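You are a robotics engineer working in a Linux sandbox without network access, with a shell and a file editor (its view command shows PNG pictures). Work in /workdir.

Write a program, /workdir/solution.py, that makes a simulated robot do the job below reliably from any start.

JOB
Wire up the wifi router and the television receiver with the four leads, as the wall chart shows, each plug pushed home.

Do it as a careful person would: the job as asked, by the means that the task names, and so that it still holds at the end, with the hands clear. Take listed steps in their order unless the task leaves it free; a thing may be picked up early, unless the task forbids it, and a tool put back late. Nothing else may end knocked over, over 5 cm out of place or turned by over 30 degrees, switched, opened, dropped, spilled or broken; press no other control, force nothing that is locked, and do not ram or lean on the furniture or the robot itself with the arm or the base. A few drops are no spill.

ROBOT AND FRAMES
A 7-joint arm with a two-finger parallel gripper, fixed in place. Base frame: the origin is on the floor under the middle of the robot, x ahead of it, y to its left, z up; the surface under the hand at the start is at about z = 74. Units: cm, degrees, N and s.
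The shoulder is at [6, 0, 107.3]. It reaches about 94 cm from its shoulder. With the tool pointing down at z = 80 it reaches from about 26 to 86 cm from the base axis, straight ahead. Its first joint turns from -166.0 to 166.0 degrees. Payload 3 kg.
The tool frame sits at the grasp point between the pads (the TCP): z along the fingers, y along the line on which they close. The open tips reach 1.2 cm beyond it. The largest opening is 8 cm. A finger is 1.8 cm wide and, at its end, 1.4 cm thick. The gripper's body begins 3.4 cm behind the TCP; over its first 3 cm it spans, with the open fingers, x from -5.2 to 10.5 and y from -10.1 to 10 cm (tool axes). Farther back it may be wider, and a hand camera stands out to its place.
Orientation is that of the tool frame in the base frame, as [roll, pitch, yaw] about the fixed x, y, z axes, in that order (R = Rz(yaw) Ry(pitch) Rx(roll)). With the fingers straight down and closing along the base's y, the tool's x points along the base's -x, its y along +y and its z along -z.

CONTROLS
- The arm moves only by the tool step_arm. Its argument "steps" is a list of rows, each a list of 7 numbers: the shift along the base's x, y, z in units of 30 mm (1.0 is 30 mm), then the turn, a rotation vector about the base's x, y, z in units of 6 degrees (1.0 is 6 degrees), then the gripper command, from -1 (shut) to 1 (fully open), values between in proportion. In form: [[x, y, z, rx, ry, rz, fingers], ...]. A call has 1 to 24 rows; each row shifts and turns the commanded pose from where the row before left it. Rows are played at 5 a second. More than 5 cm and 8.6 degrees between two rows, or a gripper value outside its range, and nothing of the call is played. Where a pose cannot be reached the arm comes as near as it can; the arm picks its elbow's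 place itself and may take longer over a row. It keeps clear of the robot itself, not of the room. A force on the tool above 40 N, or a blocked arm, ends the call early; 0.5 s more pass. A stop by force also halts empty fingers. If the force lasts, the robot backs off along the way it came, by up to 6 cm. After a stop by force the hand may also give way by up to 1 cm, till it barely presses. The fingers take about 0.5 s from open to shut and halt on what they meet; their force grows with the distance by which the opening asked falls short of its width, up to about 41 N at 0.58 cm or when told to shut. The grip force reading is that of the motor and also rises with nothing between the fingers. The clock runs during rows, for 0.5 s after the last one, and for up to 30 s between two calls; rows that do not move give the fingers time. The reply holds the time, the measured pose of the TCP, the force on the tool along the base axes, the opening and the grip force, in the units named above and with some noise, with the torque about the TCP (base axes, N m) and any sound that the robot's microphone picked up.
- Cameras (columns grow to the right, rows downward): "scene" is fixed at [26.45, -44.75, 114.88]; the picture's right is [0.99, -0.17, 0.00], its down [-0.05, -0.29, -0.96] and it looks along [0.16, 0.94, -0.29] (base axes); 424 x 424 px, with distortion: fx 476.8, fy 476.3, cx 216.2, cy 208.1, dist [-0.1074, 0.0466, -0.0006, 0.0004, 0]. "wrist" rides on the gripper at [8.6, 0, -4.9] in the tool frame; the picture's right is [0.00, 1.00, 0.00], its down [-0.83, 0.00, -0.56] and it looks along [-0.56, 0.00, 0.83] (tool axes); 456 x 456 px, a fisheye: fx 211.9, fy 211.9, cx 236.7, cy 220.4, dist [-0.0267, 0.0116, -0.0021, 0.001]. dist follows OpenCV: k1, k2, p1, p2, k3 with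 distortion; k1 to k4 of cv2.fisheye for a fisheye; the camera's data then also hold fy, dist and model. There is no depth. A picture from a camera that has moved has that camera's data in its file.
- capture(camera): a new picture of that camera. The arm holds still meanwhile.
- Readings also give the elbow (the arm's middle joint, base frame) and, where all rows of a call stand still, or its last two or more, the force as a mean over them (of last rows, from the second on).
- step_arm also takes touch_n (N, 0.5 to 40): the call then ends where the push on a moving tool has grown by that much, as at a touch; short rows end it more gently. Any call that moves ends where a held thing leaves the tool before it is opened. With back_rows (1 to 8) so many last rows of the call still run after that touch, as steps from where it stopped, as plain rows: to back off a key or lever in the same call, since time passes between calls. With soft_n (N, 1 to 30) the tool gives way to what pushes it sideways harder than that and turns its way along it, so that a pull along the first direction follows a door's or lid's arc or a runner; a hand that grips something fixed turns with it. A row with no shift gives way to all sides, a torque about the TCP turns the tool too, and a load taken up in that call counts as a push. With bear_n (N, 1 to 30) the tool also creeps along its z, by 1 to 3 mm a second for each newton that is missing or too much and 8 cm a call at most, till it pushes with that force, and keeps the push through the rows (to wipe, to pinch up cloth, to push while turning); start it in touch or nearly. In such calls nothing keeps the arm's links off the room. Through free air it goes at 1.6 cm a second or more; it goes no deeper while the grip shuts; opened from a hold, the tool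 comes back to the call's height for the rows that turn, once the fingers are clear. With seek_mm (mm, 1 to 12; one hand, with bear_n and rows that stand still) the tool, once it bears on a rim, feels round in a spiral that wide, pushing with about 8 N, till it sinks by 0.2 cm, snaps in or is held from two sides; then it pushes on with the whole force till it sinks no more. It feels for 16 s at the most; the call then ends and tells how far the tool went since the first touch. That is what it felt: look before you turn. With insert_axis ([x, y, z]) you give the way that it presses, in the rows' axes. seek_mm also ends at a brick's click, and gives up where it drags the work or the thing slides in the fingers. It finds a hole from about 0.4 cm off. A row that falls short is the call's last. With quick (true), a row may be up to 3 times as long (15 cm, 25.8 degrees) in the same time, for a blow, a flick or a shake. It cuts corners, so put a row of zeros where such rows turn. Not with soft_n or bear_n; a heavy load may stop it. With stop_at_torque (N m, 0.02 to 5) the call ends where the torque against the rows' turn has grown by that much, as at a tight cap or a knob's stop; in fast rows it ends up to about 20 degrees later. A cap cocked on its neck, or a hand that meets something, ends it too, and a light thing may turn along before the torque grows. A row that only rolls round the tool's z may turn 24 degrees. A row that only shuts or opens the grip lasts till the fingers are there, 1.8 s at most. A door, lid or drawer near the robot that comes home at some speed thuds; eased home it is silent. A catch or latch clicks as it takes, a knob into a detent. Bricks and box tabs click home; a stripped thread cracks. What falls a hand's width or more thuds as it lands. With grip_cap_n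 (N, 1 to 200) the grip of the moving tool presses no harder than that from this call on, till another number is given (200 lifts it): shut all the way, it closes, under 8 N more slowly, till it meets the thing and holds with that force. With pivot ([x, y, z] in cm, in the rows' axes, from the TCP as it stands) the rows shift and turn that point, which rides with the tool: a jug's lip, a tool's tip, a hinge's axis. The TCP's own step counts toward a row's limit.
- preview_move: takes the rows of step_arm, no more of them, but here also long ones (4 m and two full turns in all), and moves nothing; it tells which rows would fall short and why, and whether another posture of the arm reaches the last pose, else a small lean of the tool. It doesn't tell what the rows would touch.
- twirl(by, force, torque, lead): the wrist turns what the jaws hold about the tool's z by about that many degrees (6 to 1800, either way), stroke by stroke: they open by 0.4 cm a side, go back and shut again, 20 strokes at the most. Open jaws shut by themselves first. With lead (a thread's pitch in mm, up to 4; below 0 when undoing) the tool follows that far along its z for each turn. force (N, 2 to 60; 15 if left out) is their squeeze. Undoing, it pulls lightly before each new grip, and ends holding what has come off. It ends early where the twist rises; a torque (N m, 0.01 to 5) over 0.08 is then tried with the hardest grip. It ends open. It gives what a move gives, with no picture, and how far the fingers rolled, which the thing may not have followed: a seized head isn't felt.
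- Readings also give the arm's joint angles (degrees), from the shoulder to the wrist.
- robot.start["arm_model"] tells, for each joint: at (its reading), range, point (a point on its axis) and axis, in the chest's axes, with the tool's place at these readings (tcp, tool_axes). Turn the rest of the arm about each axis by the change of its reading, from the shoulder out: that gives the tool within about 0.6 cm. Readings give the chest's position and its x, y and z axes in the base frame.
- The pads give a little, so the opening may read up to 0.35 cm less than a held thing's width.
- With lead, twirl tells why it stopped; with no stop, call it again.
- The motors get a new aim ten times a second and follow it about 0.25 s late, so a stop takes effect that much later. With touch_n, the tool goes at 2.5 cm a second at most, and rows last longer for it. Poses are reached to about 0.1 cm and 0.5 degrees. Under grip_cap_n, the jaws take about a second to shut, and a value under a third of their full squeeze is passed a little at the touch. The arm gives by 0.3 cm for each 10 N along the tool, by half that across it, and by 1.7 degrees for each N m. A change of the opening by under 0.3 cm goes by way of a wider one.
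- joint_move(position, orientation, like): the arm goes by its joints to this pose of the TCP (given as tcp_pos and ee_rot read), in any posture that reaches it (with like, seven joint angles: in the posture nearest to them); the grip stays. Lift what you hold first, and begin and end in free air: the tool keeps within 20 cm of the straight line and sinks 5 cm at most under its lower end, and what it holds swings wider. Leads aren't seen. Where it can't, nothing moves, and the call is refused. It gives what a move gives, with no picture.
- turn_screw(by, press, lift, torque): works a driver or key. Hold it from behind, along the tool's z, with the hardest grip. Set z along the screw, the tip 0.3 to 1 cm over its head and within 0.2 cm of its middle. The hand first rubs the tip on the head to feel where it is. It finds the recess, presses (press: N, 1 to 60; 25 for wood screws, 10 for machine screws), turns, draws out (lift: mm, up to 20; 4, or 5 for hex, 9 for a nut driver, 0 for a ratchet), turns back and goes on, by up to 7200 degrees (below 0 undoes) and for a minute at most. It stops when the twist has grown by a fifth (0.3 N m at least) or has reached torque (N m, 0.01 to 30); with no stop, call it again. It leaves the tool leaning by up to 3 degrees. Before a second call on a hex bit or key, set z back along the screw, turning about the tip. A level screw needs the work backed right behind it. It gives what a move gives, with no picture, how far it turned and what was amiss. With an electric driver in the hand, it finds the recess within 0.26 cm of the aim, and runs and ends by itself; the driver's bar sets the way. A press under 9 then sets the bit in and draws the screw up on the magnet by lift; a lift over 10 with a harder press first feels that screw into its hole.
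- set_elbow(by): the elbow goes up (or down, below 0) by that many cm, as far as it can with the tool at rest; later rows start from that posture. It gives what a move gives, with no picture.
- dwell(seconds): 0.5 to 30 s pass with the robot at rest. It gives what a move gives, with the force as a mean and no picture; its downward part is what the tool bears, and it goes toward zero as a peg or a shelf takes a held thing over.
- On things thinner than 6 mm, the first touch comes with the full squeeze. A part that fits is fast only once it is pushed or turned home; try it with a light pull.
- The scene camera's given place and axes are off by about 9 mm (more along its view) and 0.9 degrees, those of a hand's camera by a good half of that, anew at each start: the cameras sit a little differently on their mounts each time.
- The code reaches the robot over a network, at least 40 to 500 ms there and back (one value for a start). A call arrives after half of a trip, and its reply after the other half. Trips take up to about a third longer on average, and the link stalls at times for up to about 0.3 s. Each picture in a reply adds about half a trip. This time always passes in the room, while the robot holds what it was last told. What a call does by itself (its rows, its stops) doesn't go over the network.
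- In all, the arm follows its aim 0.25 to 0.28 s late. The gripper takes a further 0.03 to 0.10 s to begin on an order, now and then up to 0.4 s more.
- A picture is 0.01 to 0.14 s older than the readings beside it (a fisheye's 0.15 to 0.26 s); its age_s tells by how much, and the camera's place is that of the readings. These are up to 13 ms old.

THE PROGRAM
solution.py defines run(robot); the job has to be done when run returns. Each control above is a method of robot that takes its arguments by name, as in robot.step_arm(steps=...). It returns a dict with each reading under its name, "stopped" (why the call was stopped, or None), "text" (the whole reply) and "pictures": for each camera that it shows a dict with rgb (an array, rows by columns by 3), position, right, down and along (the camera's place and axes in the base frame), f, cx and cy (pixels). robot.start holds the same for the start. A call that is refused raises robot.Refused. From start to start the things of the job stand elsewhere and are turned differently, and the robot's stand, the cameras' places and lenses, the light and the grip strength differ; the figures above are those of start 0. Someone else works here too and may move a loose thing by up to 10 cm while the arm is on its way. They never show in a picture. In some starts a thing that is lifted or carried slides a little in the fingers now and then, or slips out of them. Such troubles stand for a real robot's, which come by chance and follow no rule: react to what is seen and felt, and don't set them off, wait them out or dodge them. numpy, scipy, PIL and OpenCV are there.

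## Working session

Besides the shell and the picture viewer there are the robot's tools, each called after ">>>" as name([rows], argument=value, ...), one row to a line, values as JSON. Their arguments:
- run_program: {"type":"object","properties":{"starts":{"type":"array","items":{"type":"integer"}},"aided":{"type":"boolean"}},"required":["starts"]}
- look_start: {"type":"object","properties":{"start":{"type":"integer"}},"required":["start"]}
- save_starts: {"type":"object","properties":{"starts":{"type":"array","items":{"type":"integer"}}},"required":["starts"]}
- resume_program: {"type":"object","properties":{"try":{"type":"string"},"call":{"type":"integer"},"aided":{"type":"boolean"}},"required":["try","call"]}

Start 0 reads:
time_s: 0.0
tcp_pos: [36.09, 33.82, 110.74]
ee_rot: [-180.0, 0.0, -180.0]
force: [-0.2, 0.0, -0.3]
ft_torque: [-0.07, 0.03, 0.03]
finger_gap: 7.99
gripper_force: 0.1
joint angles: [47.5, -17.9, 0.8, 132.5, 0.3, 65.4, 48.1]
elbow: [4.89, -1.38, 139.97]
chest position: [-0.0, -0.01, 107.28]
chest axes: [[1.0, 0.0, 0.0], [0.0, 1.0, 0.0], [0.0, 0.0, 1.0]]
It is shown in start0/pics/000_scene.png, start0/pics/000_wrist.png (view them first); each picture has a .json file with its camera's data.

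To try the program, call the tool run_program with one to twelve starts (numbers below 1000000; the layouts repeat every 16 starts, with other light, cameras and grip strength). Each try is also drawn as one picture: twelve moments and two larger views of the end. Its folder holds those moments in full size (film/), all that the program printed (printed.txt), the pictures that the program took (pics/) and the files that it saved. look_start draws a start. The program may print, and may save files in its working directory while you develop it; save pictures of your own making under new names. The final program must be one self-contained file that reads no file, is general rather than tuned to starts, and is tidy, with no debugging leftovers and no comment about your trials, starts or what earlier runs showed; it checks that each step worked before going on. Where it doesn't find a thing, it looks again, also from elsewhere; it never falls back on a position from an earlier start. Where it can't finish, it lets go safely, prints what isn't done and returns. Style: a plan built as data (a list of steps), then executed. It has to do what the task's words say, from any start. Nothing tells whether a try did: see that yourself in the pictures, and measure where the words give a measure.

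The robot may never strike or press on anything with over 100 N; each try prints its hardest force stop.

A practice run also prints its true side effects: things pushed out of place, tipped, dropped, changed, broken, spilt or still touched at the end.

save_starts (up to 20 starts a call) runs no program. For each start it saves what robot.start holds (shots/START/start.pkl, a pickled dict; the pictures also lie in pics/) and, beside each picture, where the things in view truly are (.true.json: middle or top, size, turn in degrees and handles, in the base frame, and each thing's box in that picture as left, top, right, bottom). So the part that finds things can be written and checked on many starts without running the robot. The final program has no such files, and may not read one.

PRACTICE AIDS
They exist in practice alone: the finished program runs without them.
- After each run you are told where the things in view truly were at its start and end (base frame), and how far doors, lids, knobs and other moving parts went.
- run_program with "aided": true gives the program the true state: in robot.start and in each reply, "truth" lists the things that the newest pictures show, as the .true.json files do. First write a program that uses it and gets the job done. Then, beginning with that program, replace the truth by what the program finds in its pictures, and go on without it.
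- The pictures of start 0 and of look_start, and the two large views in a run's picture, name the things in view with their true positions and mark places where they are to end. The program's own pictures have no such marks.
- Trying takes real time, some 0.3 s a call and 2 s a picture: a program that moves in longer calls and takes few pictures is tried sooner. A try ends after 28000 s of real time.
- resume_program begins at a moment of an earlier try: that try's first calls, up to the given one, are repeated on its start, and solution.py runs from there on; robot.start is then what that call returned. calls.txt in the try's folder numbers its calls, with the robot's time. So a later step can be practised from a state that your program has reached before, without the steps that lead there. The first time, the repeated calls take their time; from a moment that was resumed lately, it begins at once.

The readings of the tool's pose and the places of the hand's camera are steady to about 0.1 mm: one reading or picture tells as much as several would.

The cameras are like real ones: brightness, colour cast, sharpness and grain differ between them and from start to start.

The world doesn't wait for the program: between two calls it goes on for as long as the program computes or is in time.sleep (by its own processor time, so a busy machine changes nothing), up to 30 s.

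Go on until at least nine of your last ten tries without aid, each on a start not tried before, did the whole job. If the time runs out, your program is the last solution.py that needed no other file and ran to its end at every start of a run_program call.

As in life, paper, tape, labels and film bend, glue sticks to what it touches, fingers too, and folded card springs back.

```bash
cd /workdir; ls -laR . | head -50; cat start0/pics/*.json; nproc; free -g; python3 -c "import cv2, scipy, numpy; print(cv2.__version__, scipy.__version__, numpy.__version__)"; pip list 2>/dev/null
```

```text
.:
total 16
drwxr-xr-x  4 agent agent 4096 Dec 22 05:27 .
drwxr-xr-x 22 root  root  4096 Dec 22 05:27 ..
drwxr-xr-x  2 agent agent 4096 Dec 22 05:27 pics
drwxr-xr-x  3 agent agent 4096 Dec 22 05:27 start0

./pics:
total 8
drwxr-xr-x 2 agent agent 4096 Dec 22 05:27 .
drwxr-xr-x 4 agent agent 4096 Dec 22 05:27 ..

./start0:
total 12
drwxr-xr-x 3 agent agent 4096 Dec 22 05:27 .
drwxr-xr-x 4 agent agent 4096 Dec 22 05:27 ..
drwxr-xr-x 2 agent agent 4096 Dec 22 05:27 pics

./start0/pics:
total 528
drwxr-xr-x 2 agent agent   4096 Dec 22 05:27 .
drwxr-xr-x 3 agent agent   4096 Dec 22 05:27 ..
-rw-r--r-- 1 agent agent    275 Jan  1  1970 000_scene.json
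-rw-r--r-- 1 agent agent 242122 Jan  1  1970 000_scene.png
-rw-r--r-- 1 agent agent    269 Jan  1  1970 000_wrist.json
-rw-r--r-- 1 agent agent 277091 Jan  1  1970 000_wrist.png
{"position": [26.45, -44.75, 114.88], "right": [0.9862, -0.1654, 0.0], "down": [-0.0483, -0.2879, -0.9564], "along": [0.1582, 0.9433, -0.292], "f": 476.8, "cx": 216.2, "cy": 208.1, "fy": 476.3, "dist": [-0.1074, 0.0466, -0.0006, 0.0004, 0], "model": "radial", "age_s": 0.076}{"position": [27.57, 33.79, 115.66], "right": [0.001, 1.0, -0.0006], "down": [0.8271, -0.0004, 0.5621], "along": [0.5621, -0.001, -0.8271], "f": 211.9, "cx": 236.7, "cy": 220.4, "fy": 211.9, "dist": [-0.0267, 0.0116, -0.0021, 0.001], "model": "fisheye", "age_s": 0.204}2
               total        used        free      shared  buff/cache   available
Mem:               3           0           3           0           0           3
Swap:              0           0           0
4.12.0 1.16.1 2.3.5
```

View /workdir/start0/pics/000_scene.png

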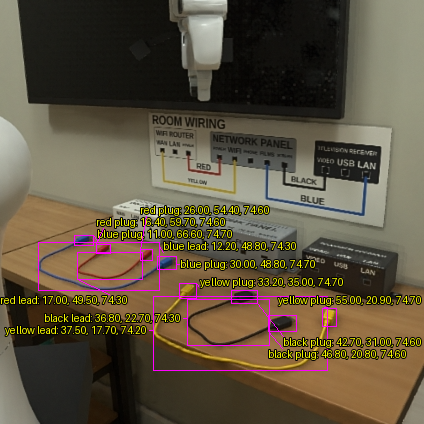

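View /workdir/start0/pics/000_wrist.png

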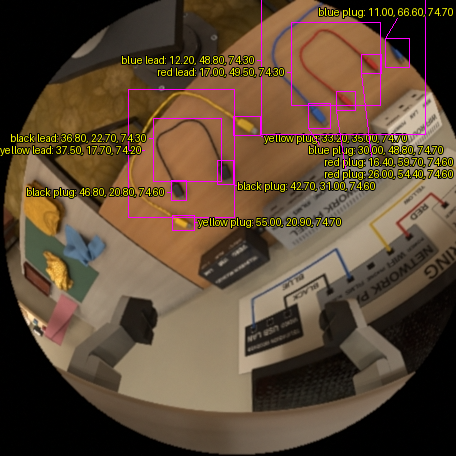

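>>> save_starts(starts=[0,1,2,3,4,5,6,7,8,9,10,11,12,13,14,15])

```text
shots/0: start.pkl, pics/000_scene.true.json, pics/000_wrist.true.json
shots/1: start.pkl, pics/000_scene.true.json, pics/000_wrist.true.json
shots/2: start.pkl, pics/000_scene.true.json, pics/000_wrist.true.json
shots/3: start.pkl, pics/000_scene.true.json, pics/000_wrist.true.json
shots/4: start.pkl, pics/000_scene.true.json, pics/000_wrist.true.json
shots/5: start.pkl, pics/000_scene.true.json, pics/000_wrist.true.json
shots/6: start.pkl, pics/000_scene.true.json, pics/000_wrist.true.json
shots/7: start.pkl, pics/000_scene.true.json, pics/000_wrist.true.json
shots/8: start.pkl, pics/000_scene.true.json, pics/000_wrist.true.json
shots/9: start.pkl, pics/000_scene.true.json, pics/000_wrist.true.json
shots/10: start.pkl, pics/000_scene.true.json, pics/000_wrist.true.json
shots/11: start.pkl, pics/000_scene.true.json, pics/000_wrist.true.json
shots/12: start.pkl, pics/000_scene.true.json, pics/000_wrist.true.json
shots/13: start.pkl, pics/000_scene.true.json, pics/000_wrist.true.json
shots/14: start.pkl, pics/000_scene.true.json, pics/000_wrist.true.json
shots/15: start.pkl, pics/000_scene.true.json, pics/000_wrist.true.json
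```

>>> look_start(start=1)

```text
time_s: 0.0
tcp_pos: [41.59, 24.97, 104.62]
ee_rot: [180.0, 0.0, 180.0]
force: [-0.7, -0.2, -0.1]
ft_torque: [0.01, 0.0, -0.02]
finger_gap: 8.0
gripper_force: 0.0
joint angles: [33.3, -17.8, 1.7, 141.7, 0.6, 56.1, 34.6]
elbow: [4.44, -0.66, 139.81]
chest position: [-0.01, 0.01, 107.31]
chest axes: [[1.0, 0.0, 0.0], [0.0, 1.0, 0.0], [0.0, 0.0, 1.0]]
pictures: runs/002_start1/pics/000_scene.png, runs/002_start1/pics/000_wrist.png
```

```bash
cd /workdir; ls -R shots/0 runs; python3 -c "
import json,pickle
print(json.dumps(json.load(open('shots/0/pics/000_scene.true.json')),indent=0)[:6000].replace('\n',' '))
print()
print(json.dumps(json.load(open('shots/0/pics/000_wrist.true.json'))))
s=pickle.load(open('shots/0/start.pkl','rb'))
for k,v in s.items():
    if k!='pictures': print(k,v)
for k,v in s['pictures'].items():
    print(k,{a:b for a,b in v.items() if a!='rgb'})
"
```

```text
runs:
002_start1

runs/002_start1:
pics

runs/002_start1/pics:
000_scene.json
000_scene.png
000_wrist.json
000_wrist.png

shots/0:
pics
start.pkl

shots/0/pics:
000_scene.json
000_scene.png
000_scene.true.json
000_wrist.json
000_wrist.png
000_wrist.true.json
{ "time_s": 0.0, "things": [ { "name": "yellow lead", "centre": [ 37.5, 17.7, 74.2 ], "corners": [ [ 26.6, 22.1, 74.2 ], [ 45.8, 9.9, 74.2 ], [ 53.6, 18.8, 74.7 ], [ 31.8, 32.9, 74.7 ] ], "top_z": 74.7, "box": [ 153, 296, 327, 370 ] }, { "name": "yellow plug", "centre": [ 33.2, 35.0, 74.7 ], "size": [ 1.6, 1.5, 5.4 ], "yaw": -33.0, "tilt": 90, "foot_top_z": [ 74.0, 75.5 ], "box": [ 179, 283, 196, 298 ] }, { "name": "yellow plug", "centre": [ 55.0, 20.9, 74.7 ], "size": [ 1.6, 1.5, 5.4 ], "yaw": -33.0, "tilt": 90, "foot_top_z": [ 74.0, 75.5 ], "box": [ 322, 308, 336, 326 ] }, { "name": "blue lead", "centre":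 [ 12.2, 48.8, 74.3 ], "corners": [ [ 2.8, 55.1, 74.2 ], [ 19.0, 39.5, 74.2 ], [ 28.3, 47.0, 74.7 ], [ 9.3, 64.8, 74.7 ] ], "top_z": 74.7, "box": [ 38, 242, 159, 290 ] }, { "name": "blue plug", "centre": [ 11.0, 66.6, 74.7 ], "size": [ 1.6, 1.5, 5.4 ], "yaw": -43.0, "tilt": 90, "foot_top_z": [ 74.0, 75.5 ], "box": [ 74, 235, 93, 245 ] }, { "name": "blue plug", "centre": [ 30.0, 48.8, 74.7 ], "size": [ 1.6, 1.5, 5.4 ], "yaw": -43.0, "tilt": 90, "foot_top_z": [ 74.0, 75.5 ], "box": [ 157, 256, 176, 269 ] }, { "name": "red lead", "centre": [ 17.0, 49.5, 74.3 ], "corners": [ [ 11.7, 49.0, 74.2 ], [ 18.9, 44.8, 74.2 ], [ 24.9, 52.4, 74.6 ], [ 15.2, 57.7, 74.6 ] ], "top_z": 74.6, "box": [ 77, 252, 142, 279 ] }, { "name": "red plug", "centre": [ 16.4, 59.7, 74.6 ], "size": [ 1.3, 1.3, 5.0 ], "yaw": -29.0, "tilt": 90, "foot_top_z": [ 74.0, 75.3 ], "box": [ 96, 244, 110, 253 ] }, { "name": "red plug", "centre": [ 26.0, 54.4, 74.6 ], "size": [ 1.3, 1.3, 5.0 ], "yaw": -29.0, "tilt": 90, "foot_top_z": [ 74.0, 75.3 ], "box": [ 140, 249, 152, 260 ] }, { "name": "black lead", "centre": [ 36.8, 22.7, 74.3 ], "corners": [ [ 35.5, 17.4, 74.2 ], [ 44.6, 19.9, 74.6 ], [ 40.6, 30.2, 74.6 ], [ 32.4, 25.7, 74.2 ] ], "top_z": 74.6, "box": [ 187, 299, 269, 345 ] }, { "name": "black plug", "centre": [ 42.7, 31.0, 74.6 ], "size": [ 2.1, 1.3, 5.0 ], "yaw": -68.0, "tilt": 90, "foot_top_z": [ 74.0, 75.3 ], "box": [ 231, 290, 257, 303 ] }, { "name": "black plug", "centre": [ 46.8, 20.8, 74.6 ], "size": [ 2.1, 1.3, 5.0 ], "yaw": -68.0, "tilt": 90, "foot_top_z": [ 74.0, 75.3 ], "box": [ 268, 315, 296, 331 ] } ] }

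{"time_s": 0.0, "things": [{"name": "yellow lead", "centre": [37.5, 17.7, 74.2], "corners": [[26.6, 22.1, 74.2], [45.8, 9.9, 74.2], [53.6, 18.8, 74.7], [31.8, 32.9, 74.7]], "top_z": 74.7, "box": [128, 89, 234, 217]}, {"name": "yellow plug", "centre": [33.2, 35.0, 74.7], "size": [1.6, 1.5, 5.4], "yaw": -33.0, "tilt": 90, "foot_top_z": [74.0, 75.5], "box": [233, 116, 260, 135]}, {"name": "yellow plug", "centre": [55.0, 20.9, 74.7], "size": [1.6, 1.5, 5.4], "yaw": -33.0, "tilt": 90, "foot_top_z": [74.0, 75.5], "box": [172, 215, 194, 230]}, {"name": "blue lead", "centre": [12.2, 48.8, 74.3], "corners": [[2.8, 55.1, 74.2], [19.0, 39.5, 74.2], [28.3, 47.0, 74.7], [9.3, 64.8, 74.7]], "top_z": 74.7, "box": [261, -15, 425, 134]}, {"name": "blue plug", "centre": [11.0, 66.6, 74.7], "size": [1.6, 1.5, 5.4], "yaw": -43.0, "tilt": 90, "foot_top_z": [74.0, 75.5], "box": [385, 38, 409, 67]}, {"name": "blue plug", "centre": [30.0, 48.8, 74.7], "size": [1.6, 1.5, 5.4], "yaw": -43.0, "tilt": 90, "foot_top_z": [74.0, 75.5], "box": [308, 103, 330, 128]}, {"name": "red lead", "centre": [17.0, 49.5, 74.3], "corners": [[11.7, 49.0, 74.2], [18.9, 44.8, 74.2], [24.9, 52.4, 74.6], [15.2, 57.7, 74.6]], "top_z": 74.6, "box": [291, 22, 380, 105]}, {"name": "red plug", "centre": [16.4, 59.7, 74.6], "size": [1.3, 1.3, 5.0], "yaw": -29.0, "tilt": 90, "foot_top_z": [74.0, 75.3], "box": [361, 54, 381, 73]}, {"name": "red plug", "centre": [26.0, 54.4, 74.6], "size": [1.3, 1.3, 5.0], "yaw": -29.0, "tilt": 90, "foot_top_z": [74.0, 75.3], "box": [336, 91, 355, 110]}, {"name": "black lead", "centre": [36.8, 22.7, 74.3], "corners": [[35.5, 17.4, 74.2], [44.6, 19.9, 74.6], [40.6, 30.2, 74.6], [32.4, 25.7, 74.2]], "top_z": 74.6, "box": [153, 118, 221, 181]}, {"name": "black plug", "centre": [42.7, 31.0, 74.6], "size":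 [2.1, 1.3, 5.0], "yaw": -68.0, "tilt": 90, "foot_top_z": [74.0, 75.3], "box": [217, 160, 233, 184]}, {"name": "black plug", "centre": [46.8, 20.8, 74.6], "size": [2.1, 1.3, 5.0], "yaw": -68.0, "tilt": 90, "foot_top_z": [74.0, 75.3], "box": [171, 180, 186, 200]}]}
stopped None
text time_s: 0.0
tcp_pos: [36.09, 33.82, 110.74]
ee_rot: [-180.0, 0.0, -180.0]
force: [-0.2, 0.0, -0.3]
ft_torque: [-0.07, 0.03, 0.03]
finger_gap: 7.99
gripper_force: 0.1
joint angles: [47.5, -17.9, 0.8, 132.5, 0.3, 65.4, 48.1]
elbow: [4.89, -1.38, 139.97]
chest position: [-0.0, -0.01, 107.28]
chest axes: [[1.0, 0.0, 0.0], [0.0, 1.0, 0.0], [0.0, 0.0, 1.0]]
time_s 0.0
tcp_pos [36.09, 33.82, 110.74]
ee_rot [-180.0, 0.0, -180.0]
force [-0.2, 0.0, -0.3]
ft_torque [-0.07, 0.03, 0.03]
finger_gap 7.99
gripper_force 0.1
joint angles [47.5, -17.9, 0.8, 132.5, 0.3, 65.4, 48.1]
elbow [4.89, -1.38, 139.97]
chest position [-0.0, -0.01, 107.28]
chest axes [[1.0, 0.0, 0.0], [0.0, 1.0, 0.0], [0.0, 0.0, 1.0]]
arm_model {'at': [47.47, -17.89, 0.8, 132.47, 0.27, 65.44, 48.11], 'range': [[-164.0, 164.0], [-99.0, 99.0], [-164.0, 164.0], [6.0, 174.0], [-164.0, 164.0], [-33.0, 179.0], [-209.0, 119.0]], 'point': [[6.0, 0.0, 0.0], [6.0, 0.0, 0.0], [-0.56, -7.15, 30.07], [4.66, -1.29, 32.61], [30.24, 27.29, 24.14], [30.24, 27.29, 24.14], [36.11, 33.84, 13.44]], 'axis': [[0.0, 0.0, 1.0], [-0.7369, 0.676, 0.0], [-0.2077, -0.2264, 0.9516], [-0.7458, 0.6662, -0.0043], [0.6072, 0.677, -0.4159], [-0.7445, 0.6676, 0.0], [-0.0002, -0.0002, -1.0]], 'slides': [False, False, False, False, False, False, False], 'tcp': [36.11, 33.83, 3.43], 'tool_axes': [[-1.0, 0.0, 0.0002], [0.0, 1.0, -0.0002], [-0.0002, -0.0002, -1.0]]}
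scene {'position': array([ 26.45, -44.75, 114.88]), 'right': array([ 0.9862, -0.1654,  0.    ]), 'down': array([-0.0483, -0.2879, -0.9564]), 'along': array([ 0.1582,  0.9433, -0.292 ]), 'f': 476.8, 'cx': 216.2, 'cy': 208.1, 'fy': 476.3, 'dist': array([-0.1074,  0.0466, -0.0006,  0.0004,  0.    ]), 'model': 'radial', 'age_s': 0.076}
wrist {'position': array([ 27.57,  33.79, 115.66]), 'right': array([ 1.e-03,  1.e+00, -6.e-04]), 'down': array([ 8.271e-01, -4.000e-04,  5.621e-01]), 'along': array([ 0.5621, -0.001 , -0.8271]), 'f': 211.9, 'cx': 236.7, 'cy': 220.4, 'fy': 211.9, 'dist': array([-0.0267,  0.0116, -0.0021,  0.001 ]), 'model': 'fisheye', 'age_s': 0.204}
```

```bash
cd /workdir; mkdir -p v; cat > mont.py <<'E'
import sys,cv2,numpy as np,pickle
def mont(ims,cols,scale=1):
    ims=[cv2.resize(i,None,fx=scale,fy=scale,interpolation=cv2.INTER_CUBIC) for i in ims]
    h=max(i.shape[0] for i in ims);w=max(i.shape[1] for i in ims)
    rows=(len(ims)+cols-1)//cols
    o=np.zeros((rows*h,cols*w,3),np.uint8)
    for k,i in enumerate(ims):
        o[k//cols*h:k//cols*h+i.shape[0],k%cols*w:k%cols*w+i.shape[1]]=i
    return o
def load(s): return pickle.load(open(f'shots/{s}/start.pkl','rb'))
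if __name__=='__main__':
    for cam in ['scene','wrist']:
        for g in range(4):
            ims=[load(s)['pictures'][cam]['rgb'][:,:,::-1].copy() for s in range(g*4,g*4+4)]
            cv2.imwrite(f'v/{cam}{g}.png',mont(ims,2,1.8))
E
python3 mont.py; for s in $(seq 0 15); do python3 -c "
from mont import *
s=load($s); p=s['pictures']
print($s,s['tcp_pos'],s['ee_rot'],p['scene']['rgb'].shape,p['scene']['position'],p['scene']['f'],p['wrist']['rgb'].shape,p['wrist']['f'],p['wrist']['model'], np.round(np.array(p['wrist']['position'])-s['tcp_pos'],2),p['wrist']['along'])"; done
```

```text
0 [36.09, 33.82, 110.74] [-180.0, 0.0, -180.0] (424, 424, 3) [ 26.45 -44.75 114.88] 476.8 (456, 456, 3) 211.9 fisheye [-8.52 -0.03  4.92] [ 0.5621 -0.001  -0.8271]
1 [41.59, 24.97, 104.62] [180.0, 0.0, 180.0] (424, 424, 3) [ 92.88 -35.8  106.89] 379.9 (456, 456, 3) 211.9 fisheye [-8.51 -0.03  4.9 ] [ 5.621e-01  8.000e-04 -8.271e-01]
2 [48.87, 20.98, 106.57] [180.0, 0.0, -180.0] (424, 424, 3) [ 70.61 -69.77 120.59] 511.7 (456, 456, 3) 211.9 fisheye [-8.5  -0.01  4.92] [ 5.625e-01 -7.000e-04 -8.267e-01]
3 [28.6, 39.65, 104.83] [180.0, 0.0, 180.0] (424, 424, 3) [ 62.11 -16.11 145.7 ] 371.7 (456, 456, 3) 211.9 fisheye [-8.65  0.06  4.93] [ 5.627e-01  3.000e-04 -8.266e-01]
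4 [19.57, 44.04, 101.81] [180.0, 0.0, 180.0] (424, 424, 3) [ 74.21 -23.04 118.55] 364.6 (456, 456, 3) 211.9 fisheye [-8.65  0.09  4.92] [ 5.627e-01  6.000e-04 -8.266e-01]
5 [46.16, 6.29, 109.34] [180.0, 0.0, -180.0] (424, 424, 3) [-17.74  36.84 153.52] 357.5 (456, 456, 3) 211.9 fisheye [-8.59  0.09  4.92] [ 5.623e-01 -8.000e-04 -8.269e-01]
6 [-9.19, 47.64, 110.66] [180.0, 0.0, 180.0] (424, 424, 3) [ 38.04 -51.34 165.09] 511.7 (456, 456, 3) 211.9 fisheye [-8.64  0.09  4.94] [ 5.614e-01  7.000e-04 -8.276e-01]
7 [38.53, 0.46, 106.02] [-180.0, 0.0, 180.0] (424, 424, 3) [-40.4   32.16 137.46] 435.6 (456, 456, 3) 211.9 fisheye [-8.59  0.06  4.91] [ 5.627e-01  5.000e-04 -8.267e-01]
8 [53.45, 7.16, 106.78] [-180.0, 0.0, 180.0] (424, 424, 3) [-66.65  38.69 151.69] 511.7 (456, 456, 3) 211.9 fisheye [-8.6   0.05  4.88] [ 0.5623  0.0009 -0.8269]
9 [0.14, 48.51, 107.61] [180.0, 0.0, 180.0] (424, 424, 3) [ 45.26 -15.52 158.91] 344.2 (456, 456, 3) 211.9 fisheye [-8.56 -0.03  4.9 ] [ 5.634e-01 -1.000e-04 -8.262e-01]
10 [37.58, 13.45, 101.49] [-180.0, 0.0, 180.0] (424, 424, 3) [-29.58  35.77 146.57] 376.0 (456, 456, 3) 211.9 fisheye [-8.55 -0.01  4.9 ] [ 0.5628 -0.0013 -0.8266]
11 [37.97, 8.8, 106.13] [180.0, 0.0, -180.0] (424, 424, 3) [-25.33  35.23 149.93] 357.7 (456, 456, 3) 211.9 fisheye [-8.62  0.04  4.91] [ 5.624e-01 -7.000e-04 -8.269e-01]
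12 [28.35, 43.85, 102.12] [-180.0, 0.0, -180.0] (424, 424, 3) [-57.82  87.08 150.1 ] 511.7 (456, 456, 3) 211.9 fisheye [-8.58 -0.1   4.94] [ 0.5621 -0.001  -0.8271]
13 [-3.67, 37.53, 105.6] [-180.0, 0.0, 180.0] (424, 424, 3) [ 36.46 -41.22 111.34] 467.9 (456, 456, 3) 211.9 fisheye [-8.56 -0.05  4.92] [ 0.5621 -0.0014 -0.8271]
14 [44.69, 19.14, 111.69] [-180.0, 0.0, -180.0] (424, 424, 3) [ 29.47 -34.12 123.73] 496.3 (456, 456, 3) 211.9 fisheye [-8.57 -0.08  4.95] [ 0.5613 -0.0009 -0.8277]
15 [3.9, 46.54, 101.73] [180.0, 0.0, 180.0] (424, 424, 3) [ 31.31 -44.   180.01] 511.7 (456, 456, 3) 211.9 fisheye [-8.6   0.05  4.94] [ 5.624e-01 -1.000e-04 -8.268e-01]
```

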